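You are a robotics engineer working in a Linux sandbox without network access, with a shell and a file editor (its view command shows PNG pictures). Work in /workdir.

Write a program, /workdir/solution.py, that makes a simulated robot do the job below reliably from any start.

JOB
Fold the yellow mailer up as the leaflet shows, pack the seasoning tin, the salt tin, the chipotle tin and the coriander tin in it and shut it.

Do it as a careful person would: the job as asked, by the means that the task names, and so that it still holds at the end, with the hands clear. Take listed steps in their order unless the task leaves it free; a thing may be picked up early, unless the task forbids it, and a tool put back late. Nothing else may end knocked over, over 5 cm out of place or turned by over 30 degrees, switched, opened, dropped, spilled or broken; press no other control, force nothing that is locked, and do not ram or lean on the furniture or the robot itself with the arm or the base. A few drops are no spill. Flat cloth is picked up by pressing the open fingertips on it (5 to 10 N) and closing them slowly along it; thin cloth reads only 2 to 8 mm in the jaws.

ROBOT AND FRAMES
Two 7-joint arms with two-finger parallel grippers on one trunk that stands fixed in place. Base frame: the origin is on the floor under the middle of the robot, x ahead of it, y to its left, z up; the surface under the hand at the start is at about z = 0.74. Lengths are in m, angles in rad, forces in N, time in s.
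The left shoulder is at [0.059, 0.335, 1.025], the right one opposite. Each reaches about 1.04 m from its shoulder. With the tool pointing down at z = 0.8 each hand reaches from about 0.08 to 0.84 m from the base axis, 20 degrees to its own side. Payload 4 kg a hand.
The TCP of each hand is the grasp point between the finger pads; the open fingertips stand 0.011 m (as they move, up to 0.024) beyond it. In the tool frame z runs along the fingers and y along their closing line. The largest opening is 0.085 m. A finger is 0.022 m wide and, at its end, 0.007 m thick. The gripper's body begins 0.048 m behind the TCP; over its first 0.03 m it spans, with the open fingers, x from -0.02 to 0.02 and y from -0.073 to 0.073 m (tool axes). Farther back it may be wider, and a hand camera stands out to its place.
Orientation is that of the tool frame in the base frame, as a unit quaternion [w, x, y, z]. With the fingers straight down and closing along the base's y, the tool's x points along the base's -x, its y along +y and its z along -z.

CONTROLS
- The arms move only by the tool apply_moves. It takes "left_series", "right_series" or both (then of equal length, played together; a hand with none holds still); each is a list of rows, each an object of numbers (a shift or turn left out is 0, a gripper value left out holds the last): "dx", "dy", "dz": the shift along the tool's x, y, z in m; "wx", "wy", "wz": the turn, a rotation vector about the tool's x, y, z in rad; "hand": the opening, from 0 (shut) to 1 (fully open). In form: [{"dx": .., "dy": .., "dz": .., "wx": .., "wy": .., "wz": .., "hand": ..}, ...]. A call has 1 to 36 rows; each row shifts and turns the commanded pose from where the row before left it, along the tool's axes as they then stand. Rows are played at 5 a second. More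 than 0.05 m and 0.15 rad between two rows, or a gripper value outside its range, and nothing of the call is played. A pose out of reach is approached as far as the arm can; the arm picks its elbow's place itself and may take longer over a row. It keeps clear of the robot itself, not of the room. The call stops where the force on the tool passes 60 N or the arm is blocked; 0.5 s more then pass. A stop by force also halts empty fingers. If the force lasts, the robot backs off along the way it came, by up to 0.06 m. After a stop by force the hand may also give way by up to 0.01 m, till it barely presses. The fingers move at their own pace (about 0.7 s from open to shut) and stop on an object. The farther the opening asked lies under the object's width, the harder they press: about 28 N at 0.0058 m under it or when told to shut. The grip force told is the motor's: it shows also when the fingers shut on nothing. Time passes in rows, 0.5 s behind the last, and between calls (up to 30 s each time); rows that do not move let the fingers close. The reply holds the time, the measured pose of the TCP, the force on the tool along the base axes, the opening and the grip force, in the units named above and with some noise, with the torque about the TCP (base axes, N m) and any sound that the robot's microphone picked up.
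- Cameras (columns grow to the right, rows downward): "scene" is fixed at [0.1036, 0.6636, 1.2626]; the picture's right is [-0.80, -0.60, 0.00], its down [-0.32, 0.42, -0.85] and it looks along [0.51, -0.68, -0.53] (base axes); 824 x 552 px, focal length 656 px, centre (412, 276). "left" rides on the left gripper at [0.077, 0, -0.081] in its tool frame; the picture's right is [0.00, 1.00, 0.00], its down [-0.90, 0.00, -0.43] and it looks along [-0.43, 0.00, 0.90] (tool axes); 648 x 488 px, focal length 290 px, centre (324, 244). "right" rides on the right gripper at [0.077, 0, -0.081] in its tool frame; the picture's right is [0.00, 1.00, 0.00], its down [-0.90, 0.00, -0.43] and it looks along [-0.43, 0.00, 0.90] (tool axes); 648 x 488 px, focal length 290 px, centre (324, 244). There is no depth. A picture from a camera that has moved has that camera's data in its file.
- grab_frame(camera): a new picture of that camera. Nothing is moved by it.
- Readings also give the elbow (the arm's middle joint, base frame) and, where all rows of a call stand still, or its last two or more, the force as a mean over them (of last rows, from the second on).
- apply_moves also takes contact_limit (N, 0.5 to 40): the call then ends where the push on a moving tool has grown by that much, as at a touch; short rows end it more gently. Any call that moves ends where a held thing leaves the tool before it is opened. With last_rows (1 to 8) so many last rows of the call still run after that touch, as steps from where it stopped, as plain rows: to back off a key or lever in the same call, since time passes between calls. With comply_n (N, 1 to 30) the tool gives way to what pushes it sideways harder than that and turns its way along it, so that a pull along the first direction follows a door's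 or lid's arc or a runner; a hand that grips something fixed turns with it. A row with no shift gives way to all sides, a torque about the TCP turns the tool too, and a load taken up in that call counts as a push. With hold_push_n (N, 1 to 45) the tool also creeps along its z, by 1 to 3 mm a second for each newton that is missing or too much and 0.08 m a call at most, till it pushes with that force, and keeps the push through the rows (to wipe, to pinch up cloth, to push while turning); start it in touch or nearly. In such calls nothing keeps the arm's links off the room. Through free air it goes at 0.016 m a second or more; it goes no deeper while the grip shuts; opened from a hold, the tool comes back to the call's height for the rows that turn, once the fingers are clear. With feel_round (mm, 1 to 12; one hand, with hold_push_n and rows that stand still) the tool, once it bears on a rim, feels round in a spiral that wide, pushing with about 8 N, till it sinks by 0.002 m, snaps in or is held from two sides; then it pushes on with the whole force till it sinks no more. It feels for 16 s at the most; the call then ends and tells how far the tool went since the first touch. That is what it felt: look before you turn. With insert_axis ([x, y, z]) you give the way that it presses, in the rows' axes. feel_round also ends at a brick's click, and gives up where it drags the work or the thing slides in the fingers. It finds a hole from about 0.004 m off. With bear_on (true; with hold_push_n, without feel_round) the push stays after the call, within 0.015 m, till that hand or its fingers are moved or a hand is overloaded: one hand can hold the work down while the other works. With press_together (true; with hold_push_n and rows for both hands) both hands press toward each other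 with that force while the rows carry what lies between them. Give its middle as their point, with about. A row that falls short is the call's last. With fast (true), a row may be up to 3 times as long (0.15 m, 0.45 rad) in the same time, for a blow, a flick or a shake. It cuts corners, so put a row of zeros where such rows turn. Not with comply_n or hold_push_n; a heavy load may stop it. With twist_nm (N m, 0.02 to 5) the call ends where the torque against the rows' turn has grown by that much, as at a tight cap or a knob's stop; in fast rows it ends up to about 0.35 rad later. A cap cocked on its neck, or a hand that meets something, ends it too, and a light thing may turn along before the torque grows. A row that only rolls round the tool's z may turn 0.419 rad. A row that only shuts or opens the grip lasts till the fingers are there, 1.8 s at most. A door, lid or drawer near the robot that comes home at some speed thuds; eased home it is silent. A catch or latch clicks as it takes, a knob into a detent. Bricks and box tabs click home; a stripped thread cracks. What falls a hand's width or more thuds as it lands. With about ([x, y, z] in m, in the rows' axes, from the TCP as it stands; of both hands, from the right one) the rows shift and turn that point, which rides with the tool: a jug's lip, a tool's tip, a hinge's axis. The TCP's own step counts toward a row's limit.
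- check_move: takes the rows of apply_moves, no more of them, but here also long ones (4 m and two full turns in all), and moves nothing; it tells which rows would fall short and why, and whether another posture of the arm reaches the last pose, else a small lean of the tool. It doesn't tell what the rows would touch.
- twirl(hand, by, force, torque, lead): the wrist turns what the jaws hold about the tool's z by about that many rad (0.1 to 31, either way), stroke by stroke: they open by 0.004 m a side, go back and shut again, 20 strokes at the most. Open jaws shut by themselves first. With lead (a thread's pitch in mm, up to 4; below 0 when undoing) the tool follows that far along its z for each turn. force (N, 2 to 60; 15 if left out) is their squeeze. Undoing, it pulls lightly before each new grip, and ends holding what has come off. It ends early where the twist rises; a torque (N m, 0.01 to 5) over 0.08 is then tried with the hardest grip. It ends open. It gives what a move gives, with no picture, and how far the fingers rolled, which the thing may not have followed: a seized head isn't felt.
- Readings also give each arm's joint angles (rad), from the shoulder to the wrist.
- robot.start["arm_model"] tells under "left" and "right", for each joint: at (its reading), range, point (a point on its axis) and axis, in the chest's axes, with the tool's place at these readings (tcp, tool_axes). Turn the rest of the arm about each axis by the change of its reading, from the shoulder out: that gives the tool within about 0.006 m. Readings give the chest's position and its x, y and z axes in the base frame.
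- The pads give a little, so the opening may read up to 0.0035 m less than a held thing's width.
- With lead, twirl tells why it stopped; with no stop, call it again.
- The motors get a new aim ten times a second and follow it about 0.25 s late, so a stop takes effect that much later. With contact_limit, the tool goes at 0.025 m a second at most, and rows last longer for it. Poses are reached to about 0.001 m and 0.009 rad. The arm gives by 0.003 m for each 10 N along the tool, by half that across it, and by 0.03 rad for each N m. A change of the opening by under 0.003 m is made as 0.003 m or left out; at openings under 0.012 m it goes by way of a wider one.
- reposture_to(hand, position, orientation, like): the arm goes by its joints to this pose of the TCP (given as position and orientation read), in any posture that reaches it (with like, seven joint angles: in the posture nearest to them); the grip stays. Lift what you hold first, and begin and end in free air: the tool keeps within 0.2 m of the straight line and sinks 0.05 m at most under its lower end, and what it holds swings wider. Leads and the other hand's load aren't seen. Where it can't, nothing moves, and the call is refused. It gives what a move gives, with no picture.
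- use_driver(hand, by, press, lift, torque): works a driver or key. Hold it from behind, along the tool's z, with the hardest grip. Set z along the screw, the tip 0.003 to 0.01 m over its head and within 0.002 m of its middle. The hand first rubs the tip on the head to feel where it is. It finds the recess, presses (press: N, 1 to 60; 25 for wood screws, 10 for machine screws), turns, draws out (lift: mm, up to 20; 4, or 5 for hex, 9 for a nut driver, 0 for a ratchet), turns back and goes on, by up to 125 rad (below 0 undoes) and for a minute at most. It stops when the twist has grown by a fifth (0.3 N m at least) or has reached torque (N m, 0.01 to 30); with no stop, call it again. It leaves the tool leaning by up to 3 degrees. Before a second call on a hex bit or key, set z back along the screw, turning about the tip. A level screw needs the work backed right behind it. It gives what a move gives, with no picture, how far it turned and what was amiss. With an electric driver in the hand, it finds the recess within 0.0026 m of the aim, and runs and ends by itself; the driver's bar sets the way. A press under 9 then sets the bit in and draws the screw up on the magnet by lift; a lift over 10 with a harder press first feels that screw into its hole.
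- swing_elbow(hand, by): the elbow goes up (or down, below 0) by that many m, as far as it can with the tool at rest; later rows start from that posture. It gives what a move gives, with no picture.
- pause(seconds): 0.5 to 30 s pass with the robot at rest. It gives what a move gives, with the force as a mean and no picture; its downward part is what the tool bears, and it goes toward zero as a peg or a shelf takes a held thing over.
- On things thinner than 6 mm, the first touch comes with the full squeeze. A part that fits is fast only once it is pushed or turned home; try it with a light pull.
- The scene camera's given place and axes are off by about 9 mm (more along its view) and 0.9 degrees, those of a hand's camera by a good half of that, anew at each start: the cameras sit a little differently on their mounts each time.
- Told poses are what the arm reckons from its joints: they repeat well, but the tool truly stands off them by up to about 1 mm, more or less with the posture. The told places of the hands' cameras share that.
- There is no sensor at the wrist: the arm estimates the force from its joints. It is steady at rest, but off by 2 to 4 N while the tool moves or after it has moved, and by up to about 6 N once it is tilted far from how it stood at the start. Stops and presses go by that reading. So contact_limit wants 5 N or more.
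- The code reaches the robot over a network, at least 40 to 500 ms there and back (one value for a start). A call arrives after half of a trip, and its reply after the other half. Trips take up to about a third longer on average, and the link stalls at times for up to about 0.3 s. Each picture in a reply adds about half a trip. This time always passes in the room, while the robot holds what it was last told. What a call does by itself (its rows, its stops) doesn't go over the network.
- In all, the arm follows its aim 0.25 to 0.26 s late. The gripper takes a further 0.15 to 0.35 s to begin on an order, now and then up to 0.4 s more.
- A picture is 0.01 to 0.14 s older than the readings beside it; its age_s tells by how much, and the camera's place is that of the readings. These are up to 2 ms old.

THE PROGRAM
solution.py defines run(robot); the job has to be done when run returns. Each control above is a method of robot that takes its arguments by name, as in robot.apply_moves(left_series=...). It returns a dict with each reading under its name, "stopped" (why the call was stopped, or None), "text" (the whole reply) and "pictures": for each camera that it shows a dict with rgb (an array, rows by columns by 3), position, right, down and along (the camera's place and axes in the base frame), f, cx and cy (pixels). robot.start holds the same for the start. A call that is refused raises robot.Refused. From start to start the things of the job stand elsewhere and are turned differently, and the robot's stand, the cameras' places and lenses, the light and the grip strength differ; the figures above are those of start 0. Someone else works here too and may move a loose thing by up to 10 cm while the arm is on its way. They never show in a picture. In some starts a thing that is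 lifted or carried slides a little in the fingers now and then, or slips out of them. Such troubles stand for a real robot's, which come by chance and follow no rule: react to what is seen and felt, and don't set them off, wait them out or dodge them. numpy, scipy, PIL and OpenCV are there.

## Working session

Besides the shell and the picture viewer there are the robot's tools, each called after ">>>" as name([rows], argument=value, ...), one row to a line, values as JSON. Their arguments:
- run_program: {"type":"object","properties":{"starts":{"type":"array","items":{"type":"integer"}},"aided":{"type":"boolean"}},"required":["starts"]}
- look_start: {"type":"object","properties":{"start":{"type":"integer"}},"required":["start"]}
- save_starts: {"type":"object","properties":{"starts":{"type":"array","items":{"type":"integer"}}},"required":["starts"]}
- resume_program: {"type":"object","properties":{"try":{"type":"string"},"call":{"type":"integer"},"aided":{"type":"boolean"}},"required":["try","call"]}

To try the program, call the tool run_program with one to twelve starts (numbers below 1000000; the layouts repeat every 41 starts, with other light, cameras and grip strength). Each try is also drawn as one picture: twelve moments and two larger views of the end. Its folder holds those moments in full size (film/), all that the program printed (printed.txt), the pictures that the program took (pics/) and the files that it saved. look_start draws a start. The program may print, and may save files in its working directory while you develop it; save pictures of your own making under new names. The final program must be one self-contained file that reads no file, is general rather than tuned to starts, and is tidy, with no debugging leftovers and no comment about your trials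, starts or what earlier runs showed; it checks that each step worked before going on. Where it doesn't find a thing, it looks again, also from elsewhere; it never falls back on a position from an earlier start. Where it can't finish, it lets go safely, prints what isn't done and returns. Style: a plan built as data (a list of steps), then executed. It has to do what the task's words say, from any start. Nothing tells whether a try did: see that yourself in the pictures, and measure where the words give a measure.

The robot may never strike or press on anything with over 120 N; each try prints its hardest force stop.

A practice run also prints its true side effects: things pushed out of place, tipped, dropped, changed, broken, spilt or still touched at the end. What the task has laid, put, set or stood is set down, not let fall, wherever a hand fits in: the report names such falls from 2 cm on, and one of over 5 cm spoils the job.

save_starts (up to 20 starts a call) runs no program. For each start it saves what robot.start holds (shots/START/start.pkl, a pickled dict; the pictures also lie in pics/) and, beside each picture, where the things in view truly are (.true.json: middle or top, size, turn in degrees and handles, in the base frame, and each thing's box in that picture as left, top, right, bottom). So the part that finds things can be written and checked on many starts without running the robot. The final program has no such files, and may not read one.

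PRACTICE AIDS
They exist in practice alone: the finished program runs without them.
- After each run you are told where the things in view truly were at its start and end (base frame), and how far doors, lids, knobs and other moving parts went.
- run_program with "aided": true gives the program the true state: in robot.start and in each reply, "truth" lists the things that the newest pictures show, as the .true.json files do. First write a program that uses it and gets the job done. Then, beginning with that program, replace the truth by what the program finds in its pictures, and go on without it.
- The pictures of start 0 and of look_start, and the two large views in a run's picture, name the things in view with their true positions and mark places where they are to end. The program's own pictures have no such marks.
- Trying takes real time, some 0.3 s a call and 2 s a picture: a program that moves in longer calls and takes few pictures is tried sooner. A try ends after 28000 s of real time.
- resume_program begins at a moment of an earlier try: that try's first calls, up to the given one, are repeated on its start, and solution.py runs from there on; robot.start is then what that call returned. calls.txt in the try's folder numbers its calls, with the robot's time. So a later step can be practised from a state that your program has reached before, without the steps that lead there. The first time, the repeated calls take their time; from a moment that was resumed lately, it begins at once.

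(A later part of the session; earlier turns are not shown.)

```bash
cd /workdir && cat src/e_prepare.py
```

```text
# ---------------------------------------------------------------- looking round

SURVEY_VIEWS = [(220, 330, 320, 80), (340, 520, 320, 60), (260, 450, 300, 0), (220, 500, 280, -70), (200, 440, 200, 78, 0, 18)]
SPARE_VIEWS = [(330, 430, 280, -150), (420, 360, 320, 20), (200, 580, 320, 60)]


def search_table(job, shots, names):
    """Looks for these tins all over the table and notes the ones that are found."""
    for name in names:
        place = find_tin(shots, name, (0, 500), (600, 380))
        if place is not None:
            job.tins[name] = place


def survey(job):
    """Finds the blank, the tins and the free table, and calibrates the cameras on the blank's outline."""
    arms = job.arms
    arms.move({side: [Pose(vec(*arms.aim[side].tip[:2], 340), arms.aim[side].axes, 0)] for side in SIDES})
    for side in sorted(SIDES, key=lambda side: -side * arms.aim[side].tip[0]):
        arms.reposture(side, pose(side, 220, 400, 330, 80))
    pictures = {side: [] for side in SIDES}
    for views in (SURVEY_VIEWS, SPARE_VIEWS):
        for view in views:
            arms.move({side: [pose(side, *view)] for side in SIDES})
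            for side in SIDES:
                pictures[side].append(job.picture(side))
        job.wood = {side: wood_colour(pictures[side]) for side in SIDES}
        shots = [Shot(picture, side, job.wood[side], job.mount_errors[side]) for side in SIDES for picture in pictures[side]]
        place = find_place(shots[::2] + shots[5:6], {}, (0, 470, 0), 320, 180)
        place = fit_mailer(shots, place, {}, windows=(14, 8, 4, 2.5, 2.5), errors=job.mount_errors)[0]
        search_table(job, shots, TINS)
        found, expected = agreement(shots, place, {})
        if found > 0.7 * expected and len(job.tins) == len(TINS):
            job.place = place
            covered = blank_outlines(place) + [tin_outline(name, at, 10) for name, at in job.tins.items()]
            job.table = TableMap(shots, TableMap.cover(covered))
            return
    raise Trouble("the blank or a tin is not in sight")


# ---------------------------------------------------------------- handling the tins

Grasp = namedtuple("Grasp", "side pose width room")
WORK_Y = 455
HUB = vec(0, 40, 0)
BLANK_RADIUS = 232
PACKING_LEAN = 5


def work_place(job, depth_needed):
    """Where the mailer is worked on, when it takes up so much of the table behind its floor's middle."""
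    return vec(0, min(max(WORK_Y, job.table.edge + 135), job.table.back - depth_needed), 0)


def ready_pose(job, side):
    return pose(side, 270, work_place(job, 150)[1], 190, 60)


def within_reach(side, p):
    return 275 < np.linalg.norm(tcp(p) - 310 * p.axes[:, 2] - vec(side * 335, 59, 285)) < 700


def gap_to_tin(points, name, place):
    local = abs((points - vec(*place[:2], 0)) @ rot_z(place[2]))[:, :2] - vec(*TINS[name]) / 2
    return (np.linalg.norm(np.maximum(local, 0), axis=1) + np.minimum(local.max(axis=1), 0)).min()


def grasps(job, name, for_packing=False):
    """Ways to take a tin, the best first. Only some of them leave it fit to go into the mailer."""
    place = job.tins[name]
    side = RIGHT if place[0] > 0 else LEFT
    options = []
    for quarter in (0, 2) if for_packing else range(4):
        width = TINS[name][quarter % 2]
        opening = min(width + 16, FULL_GAP - 2)
        for lean in (PACKING_LEAN,) if for_packing else (0, -12, 12, -22, 22):
            turn = rot_z(place[2] + 90 * quarter)
            p = Pose(vec(*place[:2], 4 + 0.1 * abs(lean)) + turn @ vec(0, -lean / 6, 0),
                     turn @ rot_x(lean) @ tool(RIGHT, 90), opening)
            yaw = np.degrees(attitude(side, p.axes)[2])
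            if not (-150 < (yaw if side == RIGHT else 180 - yaw) < 60 and within_reach(side, p)):
                continue
            fingers = p.tip + vec(*[(x, s * (opening / 2 + y), 0) for x in (-11, 0, 11) for y in (0, 10) for s in SIDES]) @ p.axes.T
            body = p.tip + vec((100, 0, -120), (-55, 0, -120), (0, 75, -90), (0, -75, -90), (0, 0, -300)) @ p.axes.T
            room = min(8, (TableMap.value(job.table.to_blocked, body) + 0.2 * body[:, 2]).min() / 4 - 4,
                       *(gap_to_tin(fingers, other, at) for other, at in job.tins.items() if other != name))
            options.append((room - 0.1 * abs(lean) - 2 * (quarter % 2), Grasp(side, p, width, room)))
    return [grasp for _, grasp in sorted(options, key=lambda option: -option[0]) if grasp.room > 2 or not for_packing]


def relocate_tin(job, name):
    """Looks for a lost tin from the places of the survey."""
    job.tins.pop(name, None)
    shots = []
    for view in SURVEY_VIEWS[::-1] + SPARE_VIEWS:
        job.arms.move({side: [pose(side, *view)] for side in SIDES})
        shots += job.shots()
        search_table(job, shots[-4:], [name])
        if name in job.tins:
            return job.rest()
    raise Trouble(f"the {name} tin is not in sight")


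def holding(job, grasp):
    return job.arms.measured(grasp.side).gap > grasp.width - 5.5


def pick_up(job, name, for_packing):
    """Takes a tin off the table, looking at it on the way down. Returns the grasp, or None if it has moved."""
    arms, options = job.arms, grasps(job, name, for_packing)
    if not options:
        raise Trouble(f"the {name} tin is out of reach")
    side = options[0].side
    ready = ready_pose(job, side)
    way = lambda g: [g.pose._replace(tip=ready.tip), shifted(g.pose, z=110), g.pose]
    grasp = next((option for option in options if arms.reaches(side, way(option))), options[0])
    arms.move({side: way(grasp)[:2]})
    for height, reach in ((40, 120), (0, 40)):
        before, seen = job.tins[name], find_tin(job.shots([side]), name, job.tins[name], (reach, reach))
        if seen is None:
            del job.tins[name]
        else:
            job.tins[name] = seen
        if seen is None or np.linalg.norm(seen[:2] - before[:2]) > 12 or abs(wrap(seen[2] - before[2], 180)) > 12:
            arms.move({side: [shifted(grasp.pose, z=130), ready]})
            return None
        turn = rot_z(wrap(seen[2] - before[2], 180))
        tip = turn @ (grasp.pose.tip - vec(*before[:2], 0)) + vec(*seen[:2], 0)
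        grasp = grasp._replace(pose=Pose(tip, turn @ grasp.pose.axes, grasp.pose.gap))
        arms.move({side: [shifted(grasp.pose, z=height)]}, 12 if height == 0 else 30)
    if arms.measured(side).tip[2] > grasp.pose.tip[2] + 5:
        raise Trouble(f"a finger has landed on the {name} tin")
    grasp = grasp._replace(pose=grasp.pose._replace(gap=grasp.width - 8))
    arms.move({side: [grasp.pose]})
    arms.move({side: [shifted(grasp.pose, z=30)]}, 15)
    if not holding(job, grasp):
        raise Trouble(f"the {name} tin is not in the hand")
    return grasp


def take(job, name, for_packing):
    """Picks a tin up wherever it now lies. Returns None if it must first be put somewhere handier."""
    for _ in range(4):
        if name not in job.tins:
            relocate_tin(job, name)
        if for_packing and not grasps(job, name, True):
            return None
        grasp = pick_up(job, name, for_packing)
        if grasp:
            return grasp
    raise Trouble(f"the {name} tin does not stay in its place")


def set_down(job, grasp, p):
    """Lowers the held tin until it stands, lets go and lifts the hand."""
    arms, side = job.arms, grasp.side
    arms.move({side: [shifted(p, z=14)]}, 25)
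    held = holding(job, grasp)
    if held:
        arms.move({side: [shifted(p, z=-2)]}, 3, contact_limit=6)
    opened = arms.aim[side]._replace(gap=grasp.width + 6)
    arms.move({side: [opened] * 3})
    arms.move({side: [shifted(opened, z=25), shifted(opened, z=95)]}, 20)
    return held


def turning_hub(job):
    """Where the middle of the flat blank lies while it is turned."""
    return vec(0, min(work_place(job, 280)[1] + HUB[1], job.table.back - BLANK_RADIUS - 15), 0)


def distance_to_work(job):
    """For each cell of the table, how far it is from where the mailer and the hands have yet to go."""
    outlines = [rectangle(-255, 255, 0, 1100)]
    if not job.angles:
        shift = turning_hub(job) - place_points(job.place, HUB)
        for share in np.linspace(0, 1, 12):
            outlines += blank_outlines(job.place + share * shift)
    return TableMap.distances(TableMap.cover(outlines))


def tins_in_the_way(job):
    distances = distance_to_work(job)
    return [name for name in TINS if name not in job.packed and (
        name not in job.tins or TableMap.value(distances, tin_outline(name, job.tins[name])).min() < 12)]


def free_spot(job, name, side):
    table = job.table
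    cells = grid(table.XS, table.YS, 0)[..., :2]
    cost = np.linalg.norm(cells - (side * 330, work_place(job, 150)[1]), axis=2)
    margins = [distance_to_work(job) - 62, table.to_rim - 60, table.to_blocked - 110, cells[..., 1] - 380]
    margins += [np.linalg.norm(cells - at[:2], axis=2) - 100 for other, at in job.tins.items() if other != name]
    cost += 20 * sum(np.maximum(-margin, 0) for margin in margins) + 1e4 * (side * cells[..., 0] < 0)
    return cells.reshape(-1, 2)[cost.argmin()]


def put_aside(job, name):
    grasp = take(job, name, False)
    side, goal = grasp.side, free_spot(job, name, grasp.side)
    p = shifted(grasp.pose, *(goal - job.tins[name][:2]))
    job.arms.move({side: [shifted(p, z=30)]}, 25)
    set_down(job, grasp, p)
    del job.tins[name]
    seen = find_tin(job.shots([side]), name, goal, (60, 60))
    job.arms.move({side: [ready_pose(job, side)]})
    if seen is None:
        raise Trouble(f"the {name} tin was lost on the way")
    job.tins[name] = seen


def clear_work_place(job):
    """Moves the tins that are in the way aside, those with the most room for the fingers first."""
    def room(name):
        return max([grasp.room for grasp in grasps(job, name)], default=-99) if name in job.tins else 99
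    for _ in range(2 * len(TINS)):
        names = tins_in_the_way(job)
        if names:
            put_aside(job, max(names, key=room))


# ---------------------------------------------------------------- sliding the blank

def slide(job, hub, goal, turn, spread):
    """Drags the mailer under two fingers, so that its point hub gets to goal while it turns."""
    def finger(side, share, height):
        middle = start + share * (goal - start)
        return Pose(middle + rot_z(turn * (share - 0.5)) @ vec(side * spread, 0, height), tool(side, 80, 0, 18), 0)

    start = place_points(job.place, hub)
    job.arms.move({side: [finger(side, 0, 110)] for side in SIDES})
    if job.look() > 25:
        return
    job.arms.move({side: [finger(side, 0, 12)] for side in SIDES}, 30)
    job.arms.move({side: [finger(side, 0, -5)] for side in SIDES}, 8)
    job.arms.move({side: [finger(side, share, -5) for share in np.linspace(0, 1, 7)[1:]] for side in SIDES}, 12)
    job.arms.move({side: [finger(side, 1, 12), shifted(finger(side, 1, 170), x=side * 60)] for side in SIDES}, 25)
    job.place = vec(*(goal - rot_z(job.place[2] + turn) @ hub)[:2], wrap(job.place[2] + turn))
    job.look()


def lies_at(job, goal, leeway=1):
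    off = abs(job.place - goal)
    return off[0] < 15 * leeway and off[1] < 8 * leeway and abs(wrap(job.place[2])) < 3 * leeway


def square_up(job):
    """Brings the flat blank in front of the robot, with the lid away from it."""
    goal = work_place(job, 280)
    job.arms.move({side: [ready_pose(job, side)] for side in SIDES})
    job.look()
    for _ in range(12):
        turn = wrap(-job.place[2])
        if lies_at(job, goal) or tins_in_the_way(job):
            break
        if abs(turn) < 10:
            slide(job, HUB, goal + HUB, turn, 90)
        elif np.linalg.norm(turning_hub(job) - place_points(job.place, HUB)) > 40:
            slide(job, HUB, turning_hub(job), 0, 90)
        else:
            slide(job, HUB, turning_hub(job), np.clip(turn, -65, 65), 90)


def bring_back(job):
    """Slides the half-made mailer by its flat side walls to where the hands have the most room."""
    goal = work_place(job, 150)
    for _ in range(3):
        if not lies_at(job, goal, 2):
            slide(job, np.zeros(3), goal, wrap(-job.place[2]), 135)
    job.rest()
```

```bash
cd /workdir && cat src/f_fold.py src/g_plan.py
```

```text
# ---------------------------------------------------------------- folding

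CREASE_TIME = 7


def lift_edge(job, side, hinge, outward, axes, radius, squeeze, top, brace=0):
    """Presses the side of the shut fingers against a flat panel's edge and takes it up by friction."""
    def at(angle, distance, height=-2):
        run, rise = distance * unit(angle)
        return Pose(vec(*hinge, height + rise) + (run + 6.5) * vec(*outward, 0), axes, 0)

    job.go(side, [at(0, radius + 7, 100)])
    job.look(sides=[side])
    job.go(side, [at(0, radius + 7, 40), at(0, radius + 7, 8)], 25)
    job.go(side, [at(0, radius + 7)], 10)
    job.go(side, [at(0, radius - 4)], 3)
    felt = job.in_mailer(job.arms.measured(side)).tip - at(0, radius).tip
    pressed = radius + felt[:2] @ outward - squeeze
    job.together({side: [at(0, pressed)], -side: [shifted(job.aim(-side), *(brace * vec(*outward)))]}, 3)
    job.go(side, [at(angle, pressed) for angle in top * np.linspace(0, 1, 11)[1:] ** 1.4], 7)
    job.arms.wait(3)
    job.go(side, [at(top, radius + 20), at(0.55 * top, radius + 35)], 15)


def sweep(job, side, at, start, end, step=8):
    job.go(side, [at(angle) for angle in np.linspace(start, end, 2 + int(abs(end - start) / 12))], step)


def overfold(job, side, at, start, top, end, seconds=CREASE_TIME):
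    """Pushes a panel well past its place and keeps it there, so that it springs back to about a right angle."""
    sweep(job, side, at, start, top)
    if seconds:
        job.arms.wait(seconds)
    sweep(job, side, at, top, end, 12)


def rod(angle):
    """The left fingers under the lid's wing, with the back wall at this angle."""
    return touch({"back": angle}, "left wing", -98, 190, tool(LEFT, 88, 8, 52), off=8)


def raise_back_wall(job):
    """Creases the back hinge by lifting the front of the blank, then gets under the lid and lifts that."""
    if job.angle("back") < 13:
        job.hold(LEFT, pose(LEFT, -15, 82, 0, 0, 0, 35), 15)
        lift_edge(job, RIGHT, (25, HALF_DEPTH), (0, -1), tool(RIGHT, 0, 90, 5), 161, 3, 50)
        job.go(RIGHT, [pose(RIGHT, 60, -150, 150, 0, 0, 20), pose(RIGHT, 60, -30, 150, 80, 10, 28),
                       pose(RIGHT, 60, -30, 60, 95, 10, 28)])
        job.together({RIGHT: [pose(RIGHT, 60, -30, 12, 95, 10, 28)], LEFT: [pose(LEFT, 60, 70, 110, 0, 0, 35)]}, 8)
        job.go(RIGHT, [pose(RIGHT, 60, -30, -10, 95, 10, 28)], 8)
        job.rest(LEFT)
        job.angles["back"] = 20
    else:
        job.hold(RIGHT, pose(RIGHT, 60, -30, 0, 95, 10, 28), 15)
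    job.look({"back": (0, 70)}, [LEFT])
    if job.angle("back") < 13:
        raise Trouble("the front of the blank did not come up")
    entry = pose(LEFT, 150, 185, 14, 88, 8, 52)
    job.go(LEFT, [shifted(entry, z=110), entry])
    job.go(LEFT, [pose(LEFT, 92, 188, 14, 88, 8, 52)], 10)
    overfold(job, LEFT, rod, 20, 102, 35, 3)
    job.draw_back(LEFT, 80)
    job.lift(RIGHT, 60)
    job.rest()
    job.angles["back"] = 52
    job.look({"back": (0, 100)})


def set_back_wall(job):
    """Leans the lid far forward over the floor while the other hand holds the flat side wall down."""
    def pushing(angle):
        x, y, off, azimuth, lean = (np.interp(angle, (98, 101, 104, 108, 114, 122, 130, 139), column) for column in (
            (98, 85, 75, 62, 55, 45, 35, 30), (190, 170, 140, 112, 97, 97, 97, 97), (8, 4, 1, 0, 0, 0, 0, 0),
            (8, 25, 25, 25, 25, 25, 25, 25), (52, 52, 52, 52, 52, 52, 42, 42)))
        return touch({"back": angle}, "back", -x, y, tool(LEFT, 88, azimuth, lean), off)

    job.hold(RIGHT, pose(RIGHT, 162, 0, 0, -180, 0, 16, 66), 18)
    start = job.angle("back") - 14
    job.go(LEFT, [shifted(drawn_back(rod(start), 90), z=40), drawn_back(rod(start), 60), rod(start)])
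    sweep(job, LEFT, rod, start, 98, 12)
    job.go(LEFT, [pushing(angle) for angle in (101, 104, 108, 114, 122, 130, 139, 149, 158)], 8)
    job.arms.wait(CREASE_TIME)
    sweep(job, LEFT, lambda angle: touch({"back": angle}, "back", -30, 97, tool(LEFT, 88, 25, 42)), 158, 80, 12)
    free = job.aim(LEFT)
    job.together({LEFT: [shifted(free, -60, 15, 60), shifted(free, -170, 15, 90)],
                  RIGHT: [shifted(job.aim(RIGHT), z=height) for height in (40, 100)]})
    job.rest()
    job.angles["back"] = 87
    job.look({"back": (30, 120)})


def set_front_wall(job):
    def pushing(angle, lean=30, radius=45):
        return touch({"front": angle}, "front", -64, -HALF_DEPTH - radius, tool(RIGHT, -90, -70, lean))

    holder = pose(LEFT, 90, 19, 0, 88, -10, 38)
    job.hold(LEFT, holder, 24, [shifted(holder, -80, -14, 100), shifted(holder, -20, -4, 40), shifted(holder, z=25)])
    job.go(RIGHT, [pose(RIGHT, 140, -125, 150, -90), pose(RIGHT, 60, -135, 110, -180, 90, 5)])
    if job.angle("front") < 18:
        lift_edge(job, RIGHT, (-76, -HALF_DEPTH), (0, -1), tool(RIGHT, -180, 90, 5), 58, 7, 58, brace=3)
        job.angles["front"] = 28
        job.look({"front": (0, 70)}, [RIGHT])
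        if job.angle("front") < 15:
            raise Trouble("the front wall did not come up")
    job.go(RIGHT, [pushing(25, 0, 85), pushing(10, 30, 75)], 20)
    overfold(job, RIGHT, pushing, 11, 158, 70)
    job.together({RIGHT: [drawn_back(job.aim(RIGHT), 60), pose(RIGHT, 150, -120, 130, -90, 0, 10)],
                  LEFT: [shifted(job.aim(LEFT), z=30), drawn_back(shifted(job.aim(LEFT), z=30), 130)]})
    job.rest()
    job.angles["front"] = 88
    job.angles.update({part(ear, side): -40 for ear in ("front ear", "back ear") for side in SIDES if part(ear, side) not in job.angles})
    job.look({"front": (0, 120)})


def hold_floor(job, side, x=12, lean=20):
    p = pose(side, x, -8, 0, 85, -10, lean)
    job.hold(side, p, 20, [shifted(p, side * 130, -7, 120), shifted(p, z=100)])


def release_floor(job, side):
    job.lift(side, 125)
    job.go(side, [pose(side, 150, -15, 130, 82, 0, 20), rest_pose(side)])


def fold_ears(job, side, top=137):
    """Swings the two ears of one side in, each pushed low at its far end."""
    walls = {wall: min(91, job.angle(wall)) for wall in ("front", "back")}
    back, front = part("back ear", side), part("front ear", side)
    reach = lambda angle: side * np.interp(angle, (60, 140), (121, 124))

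    def behind(angle):
        swing = np.interp(angle, (0, 60, 135), (10, 0, -25))
        return touch({**walls, back: angle}, back, reach(angle), 70, tool(side, 87 + min(swing, 0), swing, 55))

    def before(angle):
        axes = tool(side, 85, np.interp(angle, (0, 90), (-85, 0)), np.interp(angle, (0, 90), (15, 22)))
        return touch({**walls, front: angle}, front, reach(angle), -66, axes)

    hold_floor(job, -side)
    if job.angle(back) < 62:
        job.go(side, [pose(side, 185, 0, 110, 85, 0, 40), pose(side, 185, 60, 45, 87, 10, 55),
                      pose(side, 160, 100, 30, 87, 10, 55), pose(side, 120, 98, 20, 87, 10, 55)])
        overfold(job, side, behind, 0, top, 60)
        job.draw_back(side, 70)
    if job.angle(front) < 62:
        job.go(side, [pose(side, 160, -40, 100, 85, 0, 30), shifted(before(-55), z=70), before(-55)])
        overfold(job, side, before, -55, top, 60)
        job.draw_back(side, 70)
    job.rest(side)
    release_floor(job, -side)
    job.angles.update({back: 80, front: 80, **{wall: angle - 4 for wall, angle in walls.items()}})
    job.look({"front": (50, 110), "back": (50, 110), back: (-60, 120), front: (-60, 120)})


def right_walls(job, side, top=96):
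    """Folding the ears has pushed the front and back walls out; this sets them upright again."""
    behind = lambda angle: touch({"back": angle}, "back", side * 65, 100, tool(side, 87, 20, 55))
    before = lambda angle: touch({"front": angle}, "front", side * 45, -100, tool(side, 85, -60, 12))
    round_back = [pose(side, 195, 0, 110, 85, 0, 35), pose(side, 195, 60, 70, 87, 10, 55), pose(side, 160, 110, 65, 87, 20, 55)]
    hold_floor(job, -side, 25, 14)
    job.go(side, round_back + [behind(60)])
    overfold(job, side, behind, 60, top, 65, 3)
    job.go(side, round_back[::-1] + [pose(side, 160, -40, 120, 85, 0, 15), shifted(before(55), z=60), before(55)])
    overfold(job, side, before, 55, top, 60, 3)
    job.lift(side, 70)
    job.rest(side)
    release_floor(job, -side)
    job.angles.update(front=87, back=86)
    job.look({"front": (50, 110), "back": (50, 110)})


def straddle(side, x, z, lean, gap):
    """Open fingers astride a side wall, the outer one's tip at (x, z)."""
    middle = vec(x, z) - gap / 2 * unit(-lean)
    return Pose(vec(side * middle[0], -10, middle[1]), rot_x(3) @ tool(side, 90, 0, lean), gap)


def hold_for_side(job, side):
    """Holds the mailer with the other hand: by the finished side wall, or else by the floor."""
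    if part("outer", -side) not in job.locked:
        return hold_floor(job, -side, 25, 14)
    job.go(-side, [straddle(-side, 98, 100, 0, 26)])
    if job.look(sides=[side]) > 25:
        raise Trouble("the mailer has been moved")
    job.go(-side, [straddle(-side, 98, 100, 0, 26), straddle(-side, 98, 24, 0, 26)], 15)
    job.go(-side, [straddle(-side, 86.5, 24, 0, 3)])
    job.go(-side, [straddle(-side, 86.5, 18, 0, 3)], 3)


def roll_side(job, side):
    """Raises an outer side wall, tips its inner wall over the ears and pinches it down until the tab is in."""
    outer, top, inner = (part(name, side) for name in ("outer", "top", "inner"))

    def pushing(outer_angle, top_angle, inner_angle, x):
        angles = {outer: outer_angle, top: top_angle, inner: inner_angle}
        return touch(angles, inner, side * x, -12, tool(side, 87, -8, 32))

    hold_for_side(job, side)
    if job.angle(outer) < 35:
        if job.angle(outer) + job.angle(top) + job.angle(inner) < 12:
            lift_edge(job, side, (side * 150, -8), (side, 0), tool(side, 85, 180, 5), 59.5, 5.5, 41)
            job.angles.update({outer: 0, top: 5, inner: 15})
            job.look({inner: (-10, 60)}, [side])
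            if job.angle(top) + job.angle(inner) < 10:
                raise Trouble("the side wall did not come up")
        job.go(side, [shifted(pushing(0, 0, 25, 240), z=30), pushing(0, 0, 25, 240), pushing(0, 0, 7, 225)], 20)
        job.go(side, [pushing(0, 0, 9, 205), *(pushing(angle, 5, 20, 200) for angle in (0, 10, 20, 35, 50)),
                      pushing(65, 6, 24, 192), pushing(80, 6, 24, 180), pushing(92, 6, 24, 172)], 12)
        job.go(side, [pushing(97, *knee) for knee in ((20, 25, 173), (40, 28, 177), (60, 35, 183), (75, 50, 190))], 6)
        job.arms.wait(5)
        job.draw_back(side, 70)
    entry = straddle(side, 130, 30, 30, FULL_GAP)
    job.go(side, [drawn_back(entry, 85)._replace(gap=job.aim(side).gap)])
    job.set_gap(side, FULL_GAP)
    job.go(side, [entry], 15)
    job.go(side, [straddle(side, x, z, lean, FULL_GAP) for x, z, lean in ((115, 35, 35), (102, 40, 42), (90, 42, 48))], 10)
    for z, lean, gap in ((42, 45, 68), (42, 30, 56), (36, 18, 46), (26, 11, 35), (16, 4, 31), (9, 0, 29), (10, 0, 22), (13, 0, 12)):
        job.go(side, [straddle(side, 90, z, lean, gap)] * 2, 8, ramp=True)
    job.go(side, [straddle(side, 87, 14, 0, 3)] * 2)
    job.arms.wait(3)
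    pinched = job.arms.measured(side).gap < 11.5
    if pinched:
        job.go(side, [straddle(side, 86.5, -3, 0, 3)], 3)
        job.arms.wait(2)
    job.go(side, [straddle(side, 98, 14, 0, 28)] * 3, 8)
    job.lift(side, 100, 20)
    job.rest(side)
    if part("outer", -side) in job.locked:
        job.set_gap(-side, 26)
    release_floor(job, -side)
    ears = [part("front ear", side), part("back ear", side)]
    job.angles.update({outer: 90, top: 83, inner: 97, **dict.fromkeys(ears, 90)})
    job.look({outer: (0, 95), inner: (10, 110)})
    if pinched and job.angle(outer) > 83 and job.angle(outer) + job.angle(top) + job.angle(inner) > 258:
        job.locked.update([outer, top, inner, *ears])
        job.angles.update({outer: 90, top: 83, inner: 97, **dict.fromkeys(ears, 90)})


# ---------------------------------------------------------------- packing

SLOTS = {"seasoning": (-25, 0), "chipotle": (25, 0), "salt": (-25, 1), "coriander": (25, 1)}
SLOT_Y = 3


def pack(job, name):
    grasp = take(job, name, True)
    if grasp is None:
        put_aside(job, name)
        grasp = take(job, name, True)
        if grasp is None:
            raise Trouble(f"the {name} tin can't be taken by its sides")
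    side, (x, layer) = grasp.side, SLOTS[name]
    floor = BOARD + layer * TIN_HEIGHT
    axes = rot_x(PACKING_LEAN) @ tool(side, 90)
    slot = Pose(vec(x, SLOT_Y - PACKING_LEAN / 6, floor + grasp.pose.tip[2]), axes, grasp.pose.gap)
    beside = Pose(vec(side * 200, 0, 40), rot_x(PACKING_LEAN) @ tool(side, 80), slot.gap)
    del job.tins[name]
    job.go(side, [beside], 30)
    job.look(sides=[-side])
    if holding(job, grasp):
        job.go(side, [shifted(beside, z=50), slot._replace(tip=vec(*slot.tip[:2], 90))], 25)
        set_down(job, grasp, job.in_world(slot))
        above = job.shots([side])
        job.go(side, [shifted(job.aim(side), side * 130, -10, 30)])
        seen = find_tin(above, name, place_points(job.place, slot.tip), (30, 20), floor + TIN_HEIGHT)
        if seen is not None:
            job.packed.add(name)
    job.rest(side)


# ---------------------------------------------------------------- the lid

def upright_lid(job):
    return {name: job.angle(name) for name in ("back", "lid")}


def bend_flap(job, top=110):
    """Bends the tuck flap only so far that its spring, against the front wall, will keep the lid shut."""
    def gripping(gap):
        return Pose(spot(upright_lid(job), "lid", -62, 165), tool(LEFT, 0, 0, 75), gap)

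    def pushing(angle):
        axes = tool(RIGHT, 85, -90, np.interp(angle, (0, 90), (-10, 8)))
        return touch({**upright_lid(job), "flap": angle}, "flap", 5, 249, axes)

    job.go(LEFT, [pose(LEFT, 220, 0, 150, 45, 0, 45, 30), drawn_back(gripping(30), 95)])
    if job.look(sides=[RIGHT]) > 25:
        raise Trouble("the mailer has been moved")
    job.go(LEFT, [drawn_back(gripping(30), 95), gripping(30)], 15)
    job.go(LEFT, [gripping(0)])
    start = job.angle("flap") - 25
    job.go(RIGHT, [pose(RIGHT, 170, 0, 240, 80, 0, 10), pushing(start)._replace(tip=vec(40, pushing(start).tip[1], 240)), pushing(start)])
    overfold(job, RIGHT, pushing, start, top, 45, 0)
    job.go(RIGHT, [job.aim(RIGHT)._replace(tip=vec(*job.aim(RIGHT).tip[:2], 240)), pose(RIGHT, 170, 0, 240, 80, 0, 10)])
    job.set_gap(LEFT, 30)
    job.draw_back(LEFT, 110)
    job.rest()
    job.angles["flap"] = 57
    job.look({"flap": (0, 120)})


def bend_wing(job, side, top=163):
    """Bends a wing of the lid in while the other hand presses on the lid's top edge."""
    wing = part("wing", side)

    def pressing(height):
        return Pose(spot(upright_lid(job), "lid", side * 5, 208.9) + vec(0, 0, height), tool(-side, 85, 0, 15), 0)

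    def pushing(angle):
        axes = tool(side, 85, np.interp(angle, (0, 90, 170), (10, 0, -4)), 72)
        return touch({**upright_lid(job), wing: angle}, wing, side * 112, 151, axes)

    job.go(-side, [pose(-side, 150, 20, 215, 82, 0, 20), pressing(50)])
    if job.look(sides=[side]) > 25:
        raise Trouble("the mailer has been moved")
    job.go(-side, [pressing(25), pressing(8)])
    job.go(-side, [pressing(-8)], 4)
    start = job.angle(wing) - 25
    job.go(side, [pose(side, 220, 20, 150, 80, 0, 45), drawn_back(pushing(start), 80), pushing(start)])
    overfold(job, side, pushing, start, top, 55)
    job.together({side: [drawn_back(job.aim(side), 80), pose(side, 220, 20, 150, 80, 0, 45)],
                  -side: [pressing(55), pose(-side, 150, 20, 215, 82, 0, 20)]})
    job.rest()
    job.angles[wing] = 94
    job.look({wing: (0, 130)})


def shut_lid(job):
    """Brings the lid down between two fingers, the front one tucking the flap in behind the front wall."""
    def between(rear, front, z):
        return pose(RIGHT, -25, (rear + front) / 2, z, gap=rear - front)

    def tucking(lid, flap, gap):
        angles = {"back": job.angle("back"), "lid": lid + 90 - job.angle("back"), "flap": flap}
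        _, y, z = spot(angles, "flap", 0, 239) - BOARD / 2 * fold(angles)["flap"][0][:, 2]
        return between(y + gap, y, z - 1.5)

    def backstop(off):
        return touch(upright_lid(job), "back", -28, 81, tool(LEFT, 87, 25, 55), off)

    round_back = [pose(LEFT, 195, 0, 110, 85, 0, 35), pose(LEFT, 195, 70, 70, 87, 10, 55),
                  shifted(backstop(25), -60, 10, 30), backstop(15)]
    job.look()
    job.go(LEFT, round_back)
    job.go(LEFT, [backstop(0.5)], 5)
    leaning = job.angle("back") + job.angle("lid") - 90
    first = tucking(leaning, job.angle("flap"), 56)
    job.go(RIGHT, [pose(RIGHT, 120, 0, 240, 45, 0, 0, 56), shifted(first, z=45), shifted(first, z=15)])
    arc = ((2, 80, 56), (10, 85, 56), (20, 85, 54), (30, 85, 50), (38, 88, 45), (44, 97, 45), (49, 106, 46))
    job.go(RIGHT, [tucking(*stage) for stage in arc if stage[0] >= min(leaning, 44)], 4, ramp=True)
    for stage in ((8, -37, 94), (9, -39, 85), (9, -44, 77), (9, -58, 70), (9, -66, 66), (9, -66, 60), (9, -66, 53)):
        job.go(RIGHT, [between(*stage)] * 2, 4, ramp=True)
    job.arms.wait(CREASE_TIME + 3)
    job.lift(RIGHT, 15, 4)
    job.lift(RIGHT, 140)
    job.go(LEFT, round_back[::-1])
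    job.rest()
    job.angles.update(lid=90, flap=88, **{part("wing", side): 90 for side in SIDES})
    job.arms.wait(5)
    job.look({"lid": (0, 95)})


# ---------------------------------------------------------------- the plan

Step = namedtuple("Step", "name action done")
TRIES = 3


def at_least(**limits):
    return lambda job: all(job.angle(name) >= limit for name, limit in limits.items())


def make_plan():
    def prepare(job):
        clear_work_place(job)
        square_up(job)

    plan = [Step("find the blank and the tins", survey, lambda job: job.table is not None),
            Step("lay the blank square, clear of the tins", prepare,
                 lambda job: lies_at(job, work_place(job, 280), 1.5) and not tins_in_the_way(job)),
            Step("raise the back wall", raise_back_wall, at_least(back=38)),
            Step("set the back wall upright", set_back_wall, at_least(back=76)),
            Step("slide the mailer to the middle", bring_back, lambda job: lies_at(job, work_place(job, 150), 3)),
            Step("set the front wall upright", set_front_wall, at_least(front=76))]
    plan += [Step(f"fold the {NAME[side]} ears in", partial(fold_ears, side=side),
                  at_least(**{part("front ear", side): 62, part("back ear", side): 62})) for side in SIDES]
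    plan += [Step("right the front and back walls", partial(right_walls, side=RIGHT), at_least(front=83, back=83))]
    plan += [Step(f"roll the {NAME[side]} side wall", partial(roll_side, side=side),
                  lambda job, side=side: part("outer", side) in job.locked) for side in SIDES]
    plan += [Step(f"pack the {name} tin", partial(pack, name=name), lambda job, name=name: name in job.packed)
             for name in SLOTS]
    plan += [Step("bend the tuck flap", bend_flap, at_least(flap=40))]
    plan += [Step(f"bend the {NAME[side]} wing in", partial(bend_wing, side=side), at_least(**{part("wing", side): 86}))
             for side in SIDES]
    plan += [Step("shut the lid", shut_lid, lambda job: job.angle("back") + job.angle("lid") > 174)]
    return plan


def carry_out(job, step):
    for _ in range(TRIES):
        if step.done(job):
            break
        try:
            step.action(job)
        except Trouble as trouble:
            print(f"{step.name}: {trouble}")
            job.get_clear()
            job.look()
    return step.done(job)


def run(robot):
    job, plan = Job(robot), make_plan()
    for index, step in enumerate(plan):
        if not carry_out(job, step):
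            print("Not done:", "; ".join(step.name for step in plan[index:]))
            return
    print("The mailer is folded, packed and shut.")
```

```bash
cd /workdir && cat devrun.py && cat st1.py && cat kit.py
```

```text
"""dev: runs final.py with logging against the truth; state saved after every step for resuming"""
import sys, time, pickle, glob, os, traceback
import final as F, numpy as np
from final import *
from rec import *
np.set_printoptions(precision=1,suppress=True,linewidth=200)
AB=lambda n:''.join(w[0] for w in n.split()).upper() if ' ' in n else n[:2]
def tru(r):
    m=r.T.get('mailer')
    return (vec(-m['centre'][1]*1000,m['centre'][0]*1000,wrap(m['yaw']+90)) if m else None),{NM[n]:t['now'] for n,t in r.T.items() if 'now' in t},(m or {}).get('tilt')
def main(robot,state=None,until=None,plan=None):
    r=Rec(robot); job=Job(r)
    if 'left_position' not in robot.start: raise SystemExit
    if state:
        job.__dict__.update(pickle.load(open(state,'rb'))); r.n=int(state.split('_')[-1][:-4])
        for s in SIDES: job.arms.aim[s]=job.arms.aim[s]._replace(gap=round(job.arms.aim[s].gap))
    look=Job.look; t0=time.time()
    def lk(self,scans=(),sides=SIDES):
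        prior=(self.place.copy(),dict(self.angles),set(self.locked)); n0=len(r.shots); seen={}
        try: return look(self,scans,sides)
        finally:
            for s in r.shots[n0:]:
                s.update(prior=prior,scans=dict(scans),group=n0,wood=self.wood,errors=self.mount_errors,result=(self.place,self.angles)); seen.update({NM[n]:t['now'] for n,t in s['truth'].items() if 'now' in t})
            pickle.dump(r.shots,open('shots.pkl','wb'))
            p,a,tilt=tru(r)
            if p is not None:
                e=self.place-p; e[2]=wrap(e[2])
                log(f'  look#{r.n}',p,('ERR'+str(e)) if (abs(e)>[1.6,1.6,1.1]).any() else '',f'tilt{tilt}' if tilt else '',' '.join(f'{AB(n)}={v:.0f}'+(f'({self.angle(n):.0f})' if abs(v-self.angle(n))>3 else '') for n,v in sorted(seen.items()) if abs(v-self.angle(n))>3 or n in dict(scans) or abs(v-last.get(n,0))>4)); last.update(seen)
            else: log(f'  look#{r.n}',self.place,' '.join(f'{AB(n)}={v:.0f}' for n,v in sorted(self.angles.items()) if n in dict(scans) or abs(v-last.get(n,0))>4)); last.update(self.angles)
    last={}; Job.look=lk
    ft=F.find_tin
    def find(shots,name,around,reach,height=18):
        x=ft(shots,name,around,reach,height); t=r.T.get(name+' tin')
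        if t:
            p=vec(-t['centre'][1]*1000,t['centre'][0]*1000,t['yaw']+90)
            if x is None or np.linalg.norm(x[:2]-p[:2])>2.5 or t['tilt'] or height>18: log(f'  tin#{r.n}',name,x,'true',p,t['centre'][2],t['tilt'])
        elif x is None: log(f'  tin#{r.n}',name,None)
        return x
    F.find_tin=find
    call=Arms.call; ext={}
    def cl(self,c,**kw):
        x=call(self,c,**kw)
        if c=='check_move' and 'short' in x['text']: log('   check:',x['text'][:200])
        if c=='apply_moves':
            for s in SIDES:
                q=np.array(x[NAME[s]+'_joint angles']); f=np.linalg.norm(x[NAME[s]+'_force']); ext['F'+NAME[s][0]]=max(ext.get('F'+NAME[s][0],0),round(f))
                for j,l in enumerate([2.8,2.05,2.8,2.4,2.5,1.9,2.9]):
                    if abs(q[j])>l: k=f'{NAME[s][0]}q{j+1}'; ext[k]=max(ext.get(k,0),round(abs(q[j]),2))
                if q[2]>0.3: ext[NAME[s][0]+'q3+']=max(ext.get(NAME[s][0]+'q3+',0),round(q[2],2))
        return x
    Arms.call=cl; F.print=log
    for step in plan or make_plan():
        if until and until in step.name: break
        ok=carry_out(job,step)
        if ext or not ok: log(f'#{r.n} t={job.arms.reply["time"]:.0f} {time.time()-t0:.0f}s',step.name,'ok' if ok else 'FAILED',' '.join(f'{k}={v}' for k,v in ext.items()),(job.table.edge,job.table.back) if 'find' in step.name and ok else '')
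        ext.clear()
        if not ok: break
        pickle.dump({k:v for k,v in job.__dict__.items() if k!='arms'},open(f'state_{r.n}.pkl','wb'))
    return job
from kit import *
def drag(k,cx,cy,yaw,r=100):
    for it in range(4):
        k.see(msg='drag')
        cur=k.T['mailer']['yaw']; d=(yaw-cur+180)%360-180; goal=V(cx,cy,740)
        if abs(d)<3 and np.linalg.norm(goal-k.o)<8: return
        d=np.clip(d,-60,60); o=k.o.copy()
        k.M=Rz(-90); k.o=o
        P=lambda s,u,z:((lambda q:(q,tool(s,90,0,18),0))(k.M.T@(goal-o)*u+Rz(d*(u-.5))@V(s*r,0,z)))
        k.mv2({s:[P(s,0,70),P(s,0,12)] for s in (1,-1)})
        k.mv2({s:[P(s,0,-5)] for s in (1,-1)},8)
        k.mv2({s:[P(s,u,-5) for u in np.linspace(0,1,7)[1:]] for s in (1,-1)},12,True)
        k.mv2({s:[P(s,1,12),P(s,1,90)] for s in (1,-1)},20)
def squeeze(k,s,E,L,amount):
    """E(t,L): pose at angle t, radius L. returns the radius to command"""
    k.mv(s,[E(0,L+7,40),E(0,L+7,8)]); k.mv(s,[E(0,L+7)],10)
    k.mv(s,[E(0,L-4)],3,True)
    e=E(0,L)[0]; u=E(0,L+1)[0]-e
    return L+(k.at(s)[0]-e)@u-amount
def back(k):
    k.mv2({1:[pose(1,25,-125,80,0,90,5)],-1:[pose(-1,-15,82,90,0,0,35)]}); k.hold(-1,pose(-1,-15,82,0,0,0,35))
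    def E(t,L,dz=-2):
        c=V(51.4,dz)+L*cs(t)*[-1,1]-V(6.5,0); return pose(1,25,c[0],c[1],0,90,5)
    L=squeeze(k,1,E,161,3)
    k.mv(1,[E(t,L) for t in (0,1.5,3,5,8,12,18,25,32,40,50)],7,True)
    k.wait(3); k.see('left',msg='M',frame=False)
    k.mv(1,[E(50,185),E(30,200)],15)
    k.mv(1,[pose(1,60,-150,150,0,0,20),pose(1,60,-30,150,100,0,30),pose(1,60,-30,60,100,0,30)])
    k.mv2({1:[pose(1,60,-30,12,100,0,30)],-1:[pose(-1,60,70,110,0,0,35)]},8)
    k.hold(1,pose(1,60,-30,0,100,0,30),via=6)
    k.see('right',msg='floor down')
    R=tool(-1,90,8,52)
    rod=lambda t,x=98,y=190,off=8:touch({'back':t},'wingL',-x,y,R,off=off)
    p=pose(-1,150,185,14,90,8,52)
    k.mv(-1,[(p[0]+[0,0,110],R,0),p])
    k.mv(-1,[pose(-1,92,188,14,90,8,52)],10)
    k.mv(-1,[rod(t) for t in (20,30,45,60,75,90,102)],10,True)
    k.wait(3)
    k.mv(-1,[rod(t) for t in (80,60,42)],20)
    k.up(1,50); k.mv(1,[pose(1,165,0,60,0,0,25,60)]); k.hold(1,pose(1,168,0,0,0,0,25,60))
    k.see('right',msg='rod set')
    R2=tool(-1,90,25,52)
    k.mv(-1,[rod(t) for t in (55,70,85,98)],12)
    k.mv(-1,[touch({'back':t},'back',-x,y,R2,off=o) for t,x,y,o in ((101,85,170,4),(104,75,140,1),(108,62,112,0),(114,55,97,0),(122,55,97,0),(130,55,97,0),(139,55,97,0))],8,True)
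    k.wait(7); k.see('right',msg='over')
    k.mv(-1,[touch({'back':t},'back',-55,97,R2) for t in (120,100,85,72)],12)
    k.out(-1,110)
    k.up(1,50)
    k.see('right',msg='back set')
def front(k):
    k.mv(1,[pose(1,150,-60,140,0,0,10),pose(1,120,-110,140,-90,0,0),pose(1,60,-125,100,-180,90,5)])
    k.mv(-1,[pose(-1,200,80,150,90,0,45),pose(-1,190,-10,150,90,0,35),pose(-1,8,10,100,90,-5,30)])
    k.hold(-1,pose(-1,0,20,0,90,-8,30),24)
    def E(t,L,dz=-2):
        c=V(-51.4,dz)+L*cs(t)*[-1,1]-V(6.5,0)
        return pose(1,25,c[0],c[1],-180,90,5)
    L=squeeze(k,1,E,58,7)
    t,R,g=k.cm(-1)
    k.mv2({1:[E(0,L)],-1:[(t+[0,-3,0],R,g)]},3,True)
    k.mv(1,[E(t,L) for t in (5,10,15,20,26,33,41,50,58)],8,True)
    k.wait(2); k.see('left',msg='lifted')
    k.mv(1,[E(55,72),E(30,90)],20)
    front2(k)
def front2(k):
    P=lambda t,lean,r=45:touch({'front':t},'front',35,-51.4-r,tool(1,-90,-85,lean))
    k.mv(1,[P(25,0,85),P(10,30,75)],20)
    k.mv(1,[P(11,30)]+[P(t,l) for t,l in ((25,30),(40,30),(55,30),(70,30),(85,30),(100,28),(112,26),(125,24),(139,22))],8,True)
    k.wait(7); k.see('left',msg='over')
    k.mv(1,[P(t,l) for t,l in ((120,25),(100,28),(85,30),(70,30))],12)
    k.out(1,50)
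    k.see('left',msg='front set')
    k.mv(1,[pose(1,150,-110,110,-90,0,10),pose(1,150,-110,110,0,0,10),pose(1,150,-110,110,90,0,20)])
def ears(k,s,top=132):
    n=SN[s]; a={'front':k.ang['front'],'back':k.ang['back']}
    F=lambda t:touch(dict(a,**{'fear'+n:t}),'fear'+n,s*117,-80,tool(s,90,-10,25))
    p=F(-20); k.mv(s,[(p[0]+[0,0,70],p[1],0),p])
    k.mv(s,[F(t) for t in np.linspace(0,top,10)],8,True)
    k.wait(6); k.see(HN[-s],msg='fear over')
    k.mv(s,[F(t) for t in np.linspace(top,55,6)],12)
    def B(t):
        d=np.interp(t,[0,60,135],[10,0,-25])
        return touch(dict(a,**{'bear'+n:t}),'bear'+n,s*117,82,tool(s,90+d,d,55))
    p=B(-25)
    k.mv(s,[pose(s,160,-30,60,90,0,40),pose(s,165,50,35,100,10,55),pose(s,160,90,30,100,10,55),p])
    k.mv(s,[B(t) for t in np.linspace(0,top,10)],8,True)
    k.wait(6); k.see(HN[-s],msg='bear over')
    k.mv(s,[B(t) for t in np.linspace(top,55,6)],12)
    k.out(s,50)
    k.see(HN[-s],'scene',msg='bear set')
def swap(k,s):
    """hand s becomes the holder"""
    k.up(-s,100)
    k.mv2({s:[pose(s,150,-10,110,90,0,30)],-s:[pose(-s,150,-10,110,90,0,25)]})
    k.mv(s,[pose(s,20,-5,100,90,0,25)]); k.hold(s,pose(s,20,-5,0,90,0,25),20)
def side_up(k,s):
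    n=SN[s]
    k.hold(-s,pose(-s,35,-5,0,90,0,20),20)
    def E(t,L,dz=-2):
        c=V(150,dz)+L*cs(t)+V(6.5,0); return pose(s,c[0],-24,c[1],90,180,5)
    k.mv(s,[E(0,67,110)])
    L=squeeze(k,s,E,59.5,5.5)
    k.mv(s,[E(t,L) for t in (0,5,10,16,23,31,41)],8,True); k.wait(2); k.see(HN[-s],msg='lift')
    k.mv(s,[E(41,75),E(25,85)],20)
    k.see(HN[-s],msg='lift set')
    P=lambda o,t,i,x,lean:touch({'outer'+n:o,'top'+n:t,'inner'+n:i},'inner'+n,s*x,-10,tool(s,90,0,lean))
    k.mv(s,[P(0,0,25,240,30),P(0,0,7,225,30)],20)
    k.mv(s,[P(0,0,9,205,30)]+[P(o,5,20,200,32) for o in (0,10,20,35,50)]+[P(o,6,24,x,32) for o,x in ((65,192),(80,185),(92,185))],12,True); k.see(HN[-s],msg='up')
def knee(k,s):
    n=SN[s]
    P=lambda o,t,i,x,lean:touch({'outer'+n:o,'top'+n:t,'inner'+n:i},'inner'+n,s*x,-10,tool(s,90,0,lean))
    for t in (15,30,50,75):
        k.mv(s,[P(97,t,25,185,30)],8,True); k.see(HN[-s],msg=f'knee{t}')
    k.see('scene',HN[s])
def roll(k,s):
    n=SN[s]
    P=lambda o,t,i,x,lean:touch({'outer'+n:o,'top'+n:t,'inner'+n:i},'inner'+n,s*x,-10,tool(s,90,0,lean))
    k.mv(s,[P(96,65,55,190,20),P(95,70,65,193,10)],8,True); k.see(HN[-s],msg='knee more')
    k.wait(4)
    k.out(s,70); k.see(HN[-s],msg='knee set')
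    G=lambda xo,gap,z:pose(s,xo-gap/2,0,z,90,0,0,gap)
    k.mv(s,[G(96,50,125)])
    k.mv(s,[G(96,50,80),G(96,50,60)],10,True); k.see(HN[-s],msg='down60')
    k.mv(s,[G(94,48,40),G(92,44,28)],8,True); k.see(HN[-s],msg='down28')
    for g in (32,22,14,10):
        k.mv(s,[G(91,g,25 if g>20 else 22)]*2,8,True); k.see(HN[-s],msg=f'gap{g}')
    k.see('scene',HN[s])
def G(s,xo,zo,lean,gap,y=0):
    c=V(xo,zo)-gap/2*cs(-lean); return pose(s,c[0],y,c[1],90,0,lean,gap)
def roll2(k,s):
    n=SN[s]
    p=G(s,130,30,30,85)
    k.mv(s,[(p[0]-p[1][:,2]*90,p[1],85),(p[0]-p[1][:,2]*80,p[1],85)])
    k.mv(s,[p],15,True); k.see(HN[-s],msg='straddle')
    k.mv(s,[G(s,115,35,35,85),G(s,102,40,42,85),G(s,90,42,48,85)],10,True); k.see(HN[-s],msg='upright')
    for a in ((90,42,45,68),(90,42,30,58),(90,38,12,52),(90,28,0,38),(90,22,0,24),(90,20,0,15),(90,20,0,9)):
        k.mv(s,[G(s,*a)]*2,8,True,ramp=True); k.see(HN[-s],msg=str(a))
    k.see('scene',HN[s])
"""dev: motion in the mailer frame (mm) with truth"""
from dev import A,print
from model import *
NM={'front wall':'front','back wall':'back','tuck flap':'flap','lid':'lid'}
for a,b in (('left','L'),('right','R')):
    for c,d in (('front ear','fear'),('back ear','bear'),('outer wall','outer'),('wall top','top'),('inner wall','inner'),('lid wing','wing')): NM[f'{a} {c}']=d+b
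HN={1:'right',-1:'left'}
class K(A):
    def __init__(s,robot):
        super().__init__(robot); s.ang={}
    def see(s,*cams,msg='',frame=True):
        for cam in cams or ('scene',):
            r=s.r.grab_frame(camera=cam)
            T={t['name'].replace('yellow mailer ','').replace('yellow ',''):t for t in r.get('truth',[])}
            s.T.update(T)
            s.ang.update({NM.get(n,n):t['now'] for n,t in T.items() if 'now' in t})
        m=s.T['mailer']
        if frame: s.o=V(m['centre'][0]*1000,m['centre'][1]*1000,740); s.M=Rz(m['yaw'])
        print(f"  [{msg}]",m['centre'],m['yaw'],m.get('tilt') or '',' '.join(f'{n}={v:.0f}' for n,v in sorted(s.ang.items()) if abs(v)>1.5))
    def conv(s,p):
        t,R,g=p; R=s.M@R
        return ((s.o+s.M@t-R[:,2]*tipz(g))/1000,R,g/85)
    def mv(s,side,poses,step=40,show=False,**kw):
        return s.mv2({side:poses},step,show,**kw)
    def guard(s,d):
        cur={k:s.cm(k) for k in (1,-1)}; n=len(next(iter(d.values())))
        for i in range(n):
            nxt={k:d[k][i] if k in d else cur[k] for k in cur}
            m=1+int(max(np.linalg.norm(nxt[k][0]-cur[k][0])/25+np.degrees(np.linalg.norm(Ro.from_matrix(cur[k][1].T@nxt[k][1]).as_rotvec()))/12 for k in cur))
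            for u in np.arange(1,m+1)/m:
                W=[]
                for k in cur:
                    R=cur[k][1]@rot(u*Ro.from_matrix(cur[k][1].T@nxt[k][1]).as_rotvec())
                    W.append(np.vstack(list(hand(nxt[k][2]).values()))[::5]@R.T+cur[k][0]+u*(nxt[k][0]-cur[k][0]))
                dd=cKDTree(W[0]).query(W[1],distance_upper_bound=20)[0].min()
                if dd<7: print('HANDS MEET',round(dd,1),i,u,[np.round(nxt[k][0]) for k in cur]); raise SystemExit
            cur=nxt
    def mv2(s,d,step=40,show=False,**kw):
        s.guard(d)
        st=s.play({HN[k]:[s.conv(p) for p in v] for k,v in d.items()},step=step/1000,quiet=True,**kw)
        if st and 'held thing' in st and not kw:
            print('  (held thing stop)'); st=s.play({HN[k]:[s.conv(v[-1])] for k,v in d.items()},step=step/1000,quiet=True)
        for k in d:
            q=np.array(s.last[HN[k]+'_joint angles'])
            if (np.abs(q)>[2.85,2.05,2.85,2.4,2.85,1.92,2.85]).any(): print('  joints',HN[k],q,np.round(s.at(k)[0]))
        if show or st: s.rep(list(d))
        return st
    def at(s,side):
        h=HN[side]; p,R=s.pose(h); g=s.last[h+'_finger_gap']*1000
        return (s.M.T@(p*1000+R[:,2]*tipz(g)-s.o),s.M.T@R,g)
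    def cm(s,side):
        h=HN[side]; p,R=s.cmd[h]; g=s.hand[h]*85
        return (s.M.T@(p*1000+R[:,2]*tipz(g)-s.o),s.M.T@R,g)
    def rep(s,sides=(1,-1),msg=''):
        L=s.last; extra=[l for l in L['text'].split('\n') if not l.startswith(('left_','right_','chest','time')) and 'joints allow' not in l and 'stops so far' not in l]
        f=lambda v:'('+','.join(f'{x:.1f}' for x in v)+')'
        print(f"t={L['time']:.0f}",msg,' | '.join(f"{HN[k][0]} {f(s.at(k)[0])} e{f(s.M.T@(s.pose(HN[k])[0]-s.cmd[HN[k]][0])*1000)} F{f(s.M.T@V(*L[HN[k]+'_force']))} g{s.at(k)[2]:.1f}" for k in sides),extra or '')
    def up(s,side,dz,**kw):
        t,R,g=s.cm(side); s.mv(side,[(t+[0,0,dz],R,g)],**kw)
    def out(s,side,d,**kw):
        t,R,g=s.cm(side); s.mv(side,[(t-R[:,2]*d,R,g)],**kw)
    def hold(s,side,p,depth=15,via=40):
        t,R,g=p; z=2.8+np.max(-(hand(g)['tip']@R.T)[:,2]); t=V(t[0],t[1],z)
        s.mv(side,[(t+[0,0,via],R,g),(t+[0,0,6],R,g)])
        s.mv(side,[(t-[0,0,depth],R,g)],step=8)
    def wait(s,t): s.last=s.r.pause(seconds=t)
def cs(t): return V(np.cos(np.radians(t)),np.sin(np.radians(t)))
def _free(s,side,dz=40):
    s.up(side,dz); s.wait(0.5); s.sync(HN[side])
K.free=_free
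def _turn(s,side,p,via_yaws):
    pass
SN={1:'R',-1:'L'}
```

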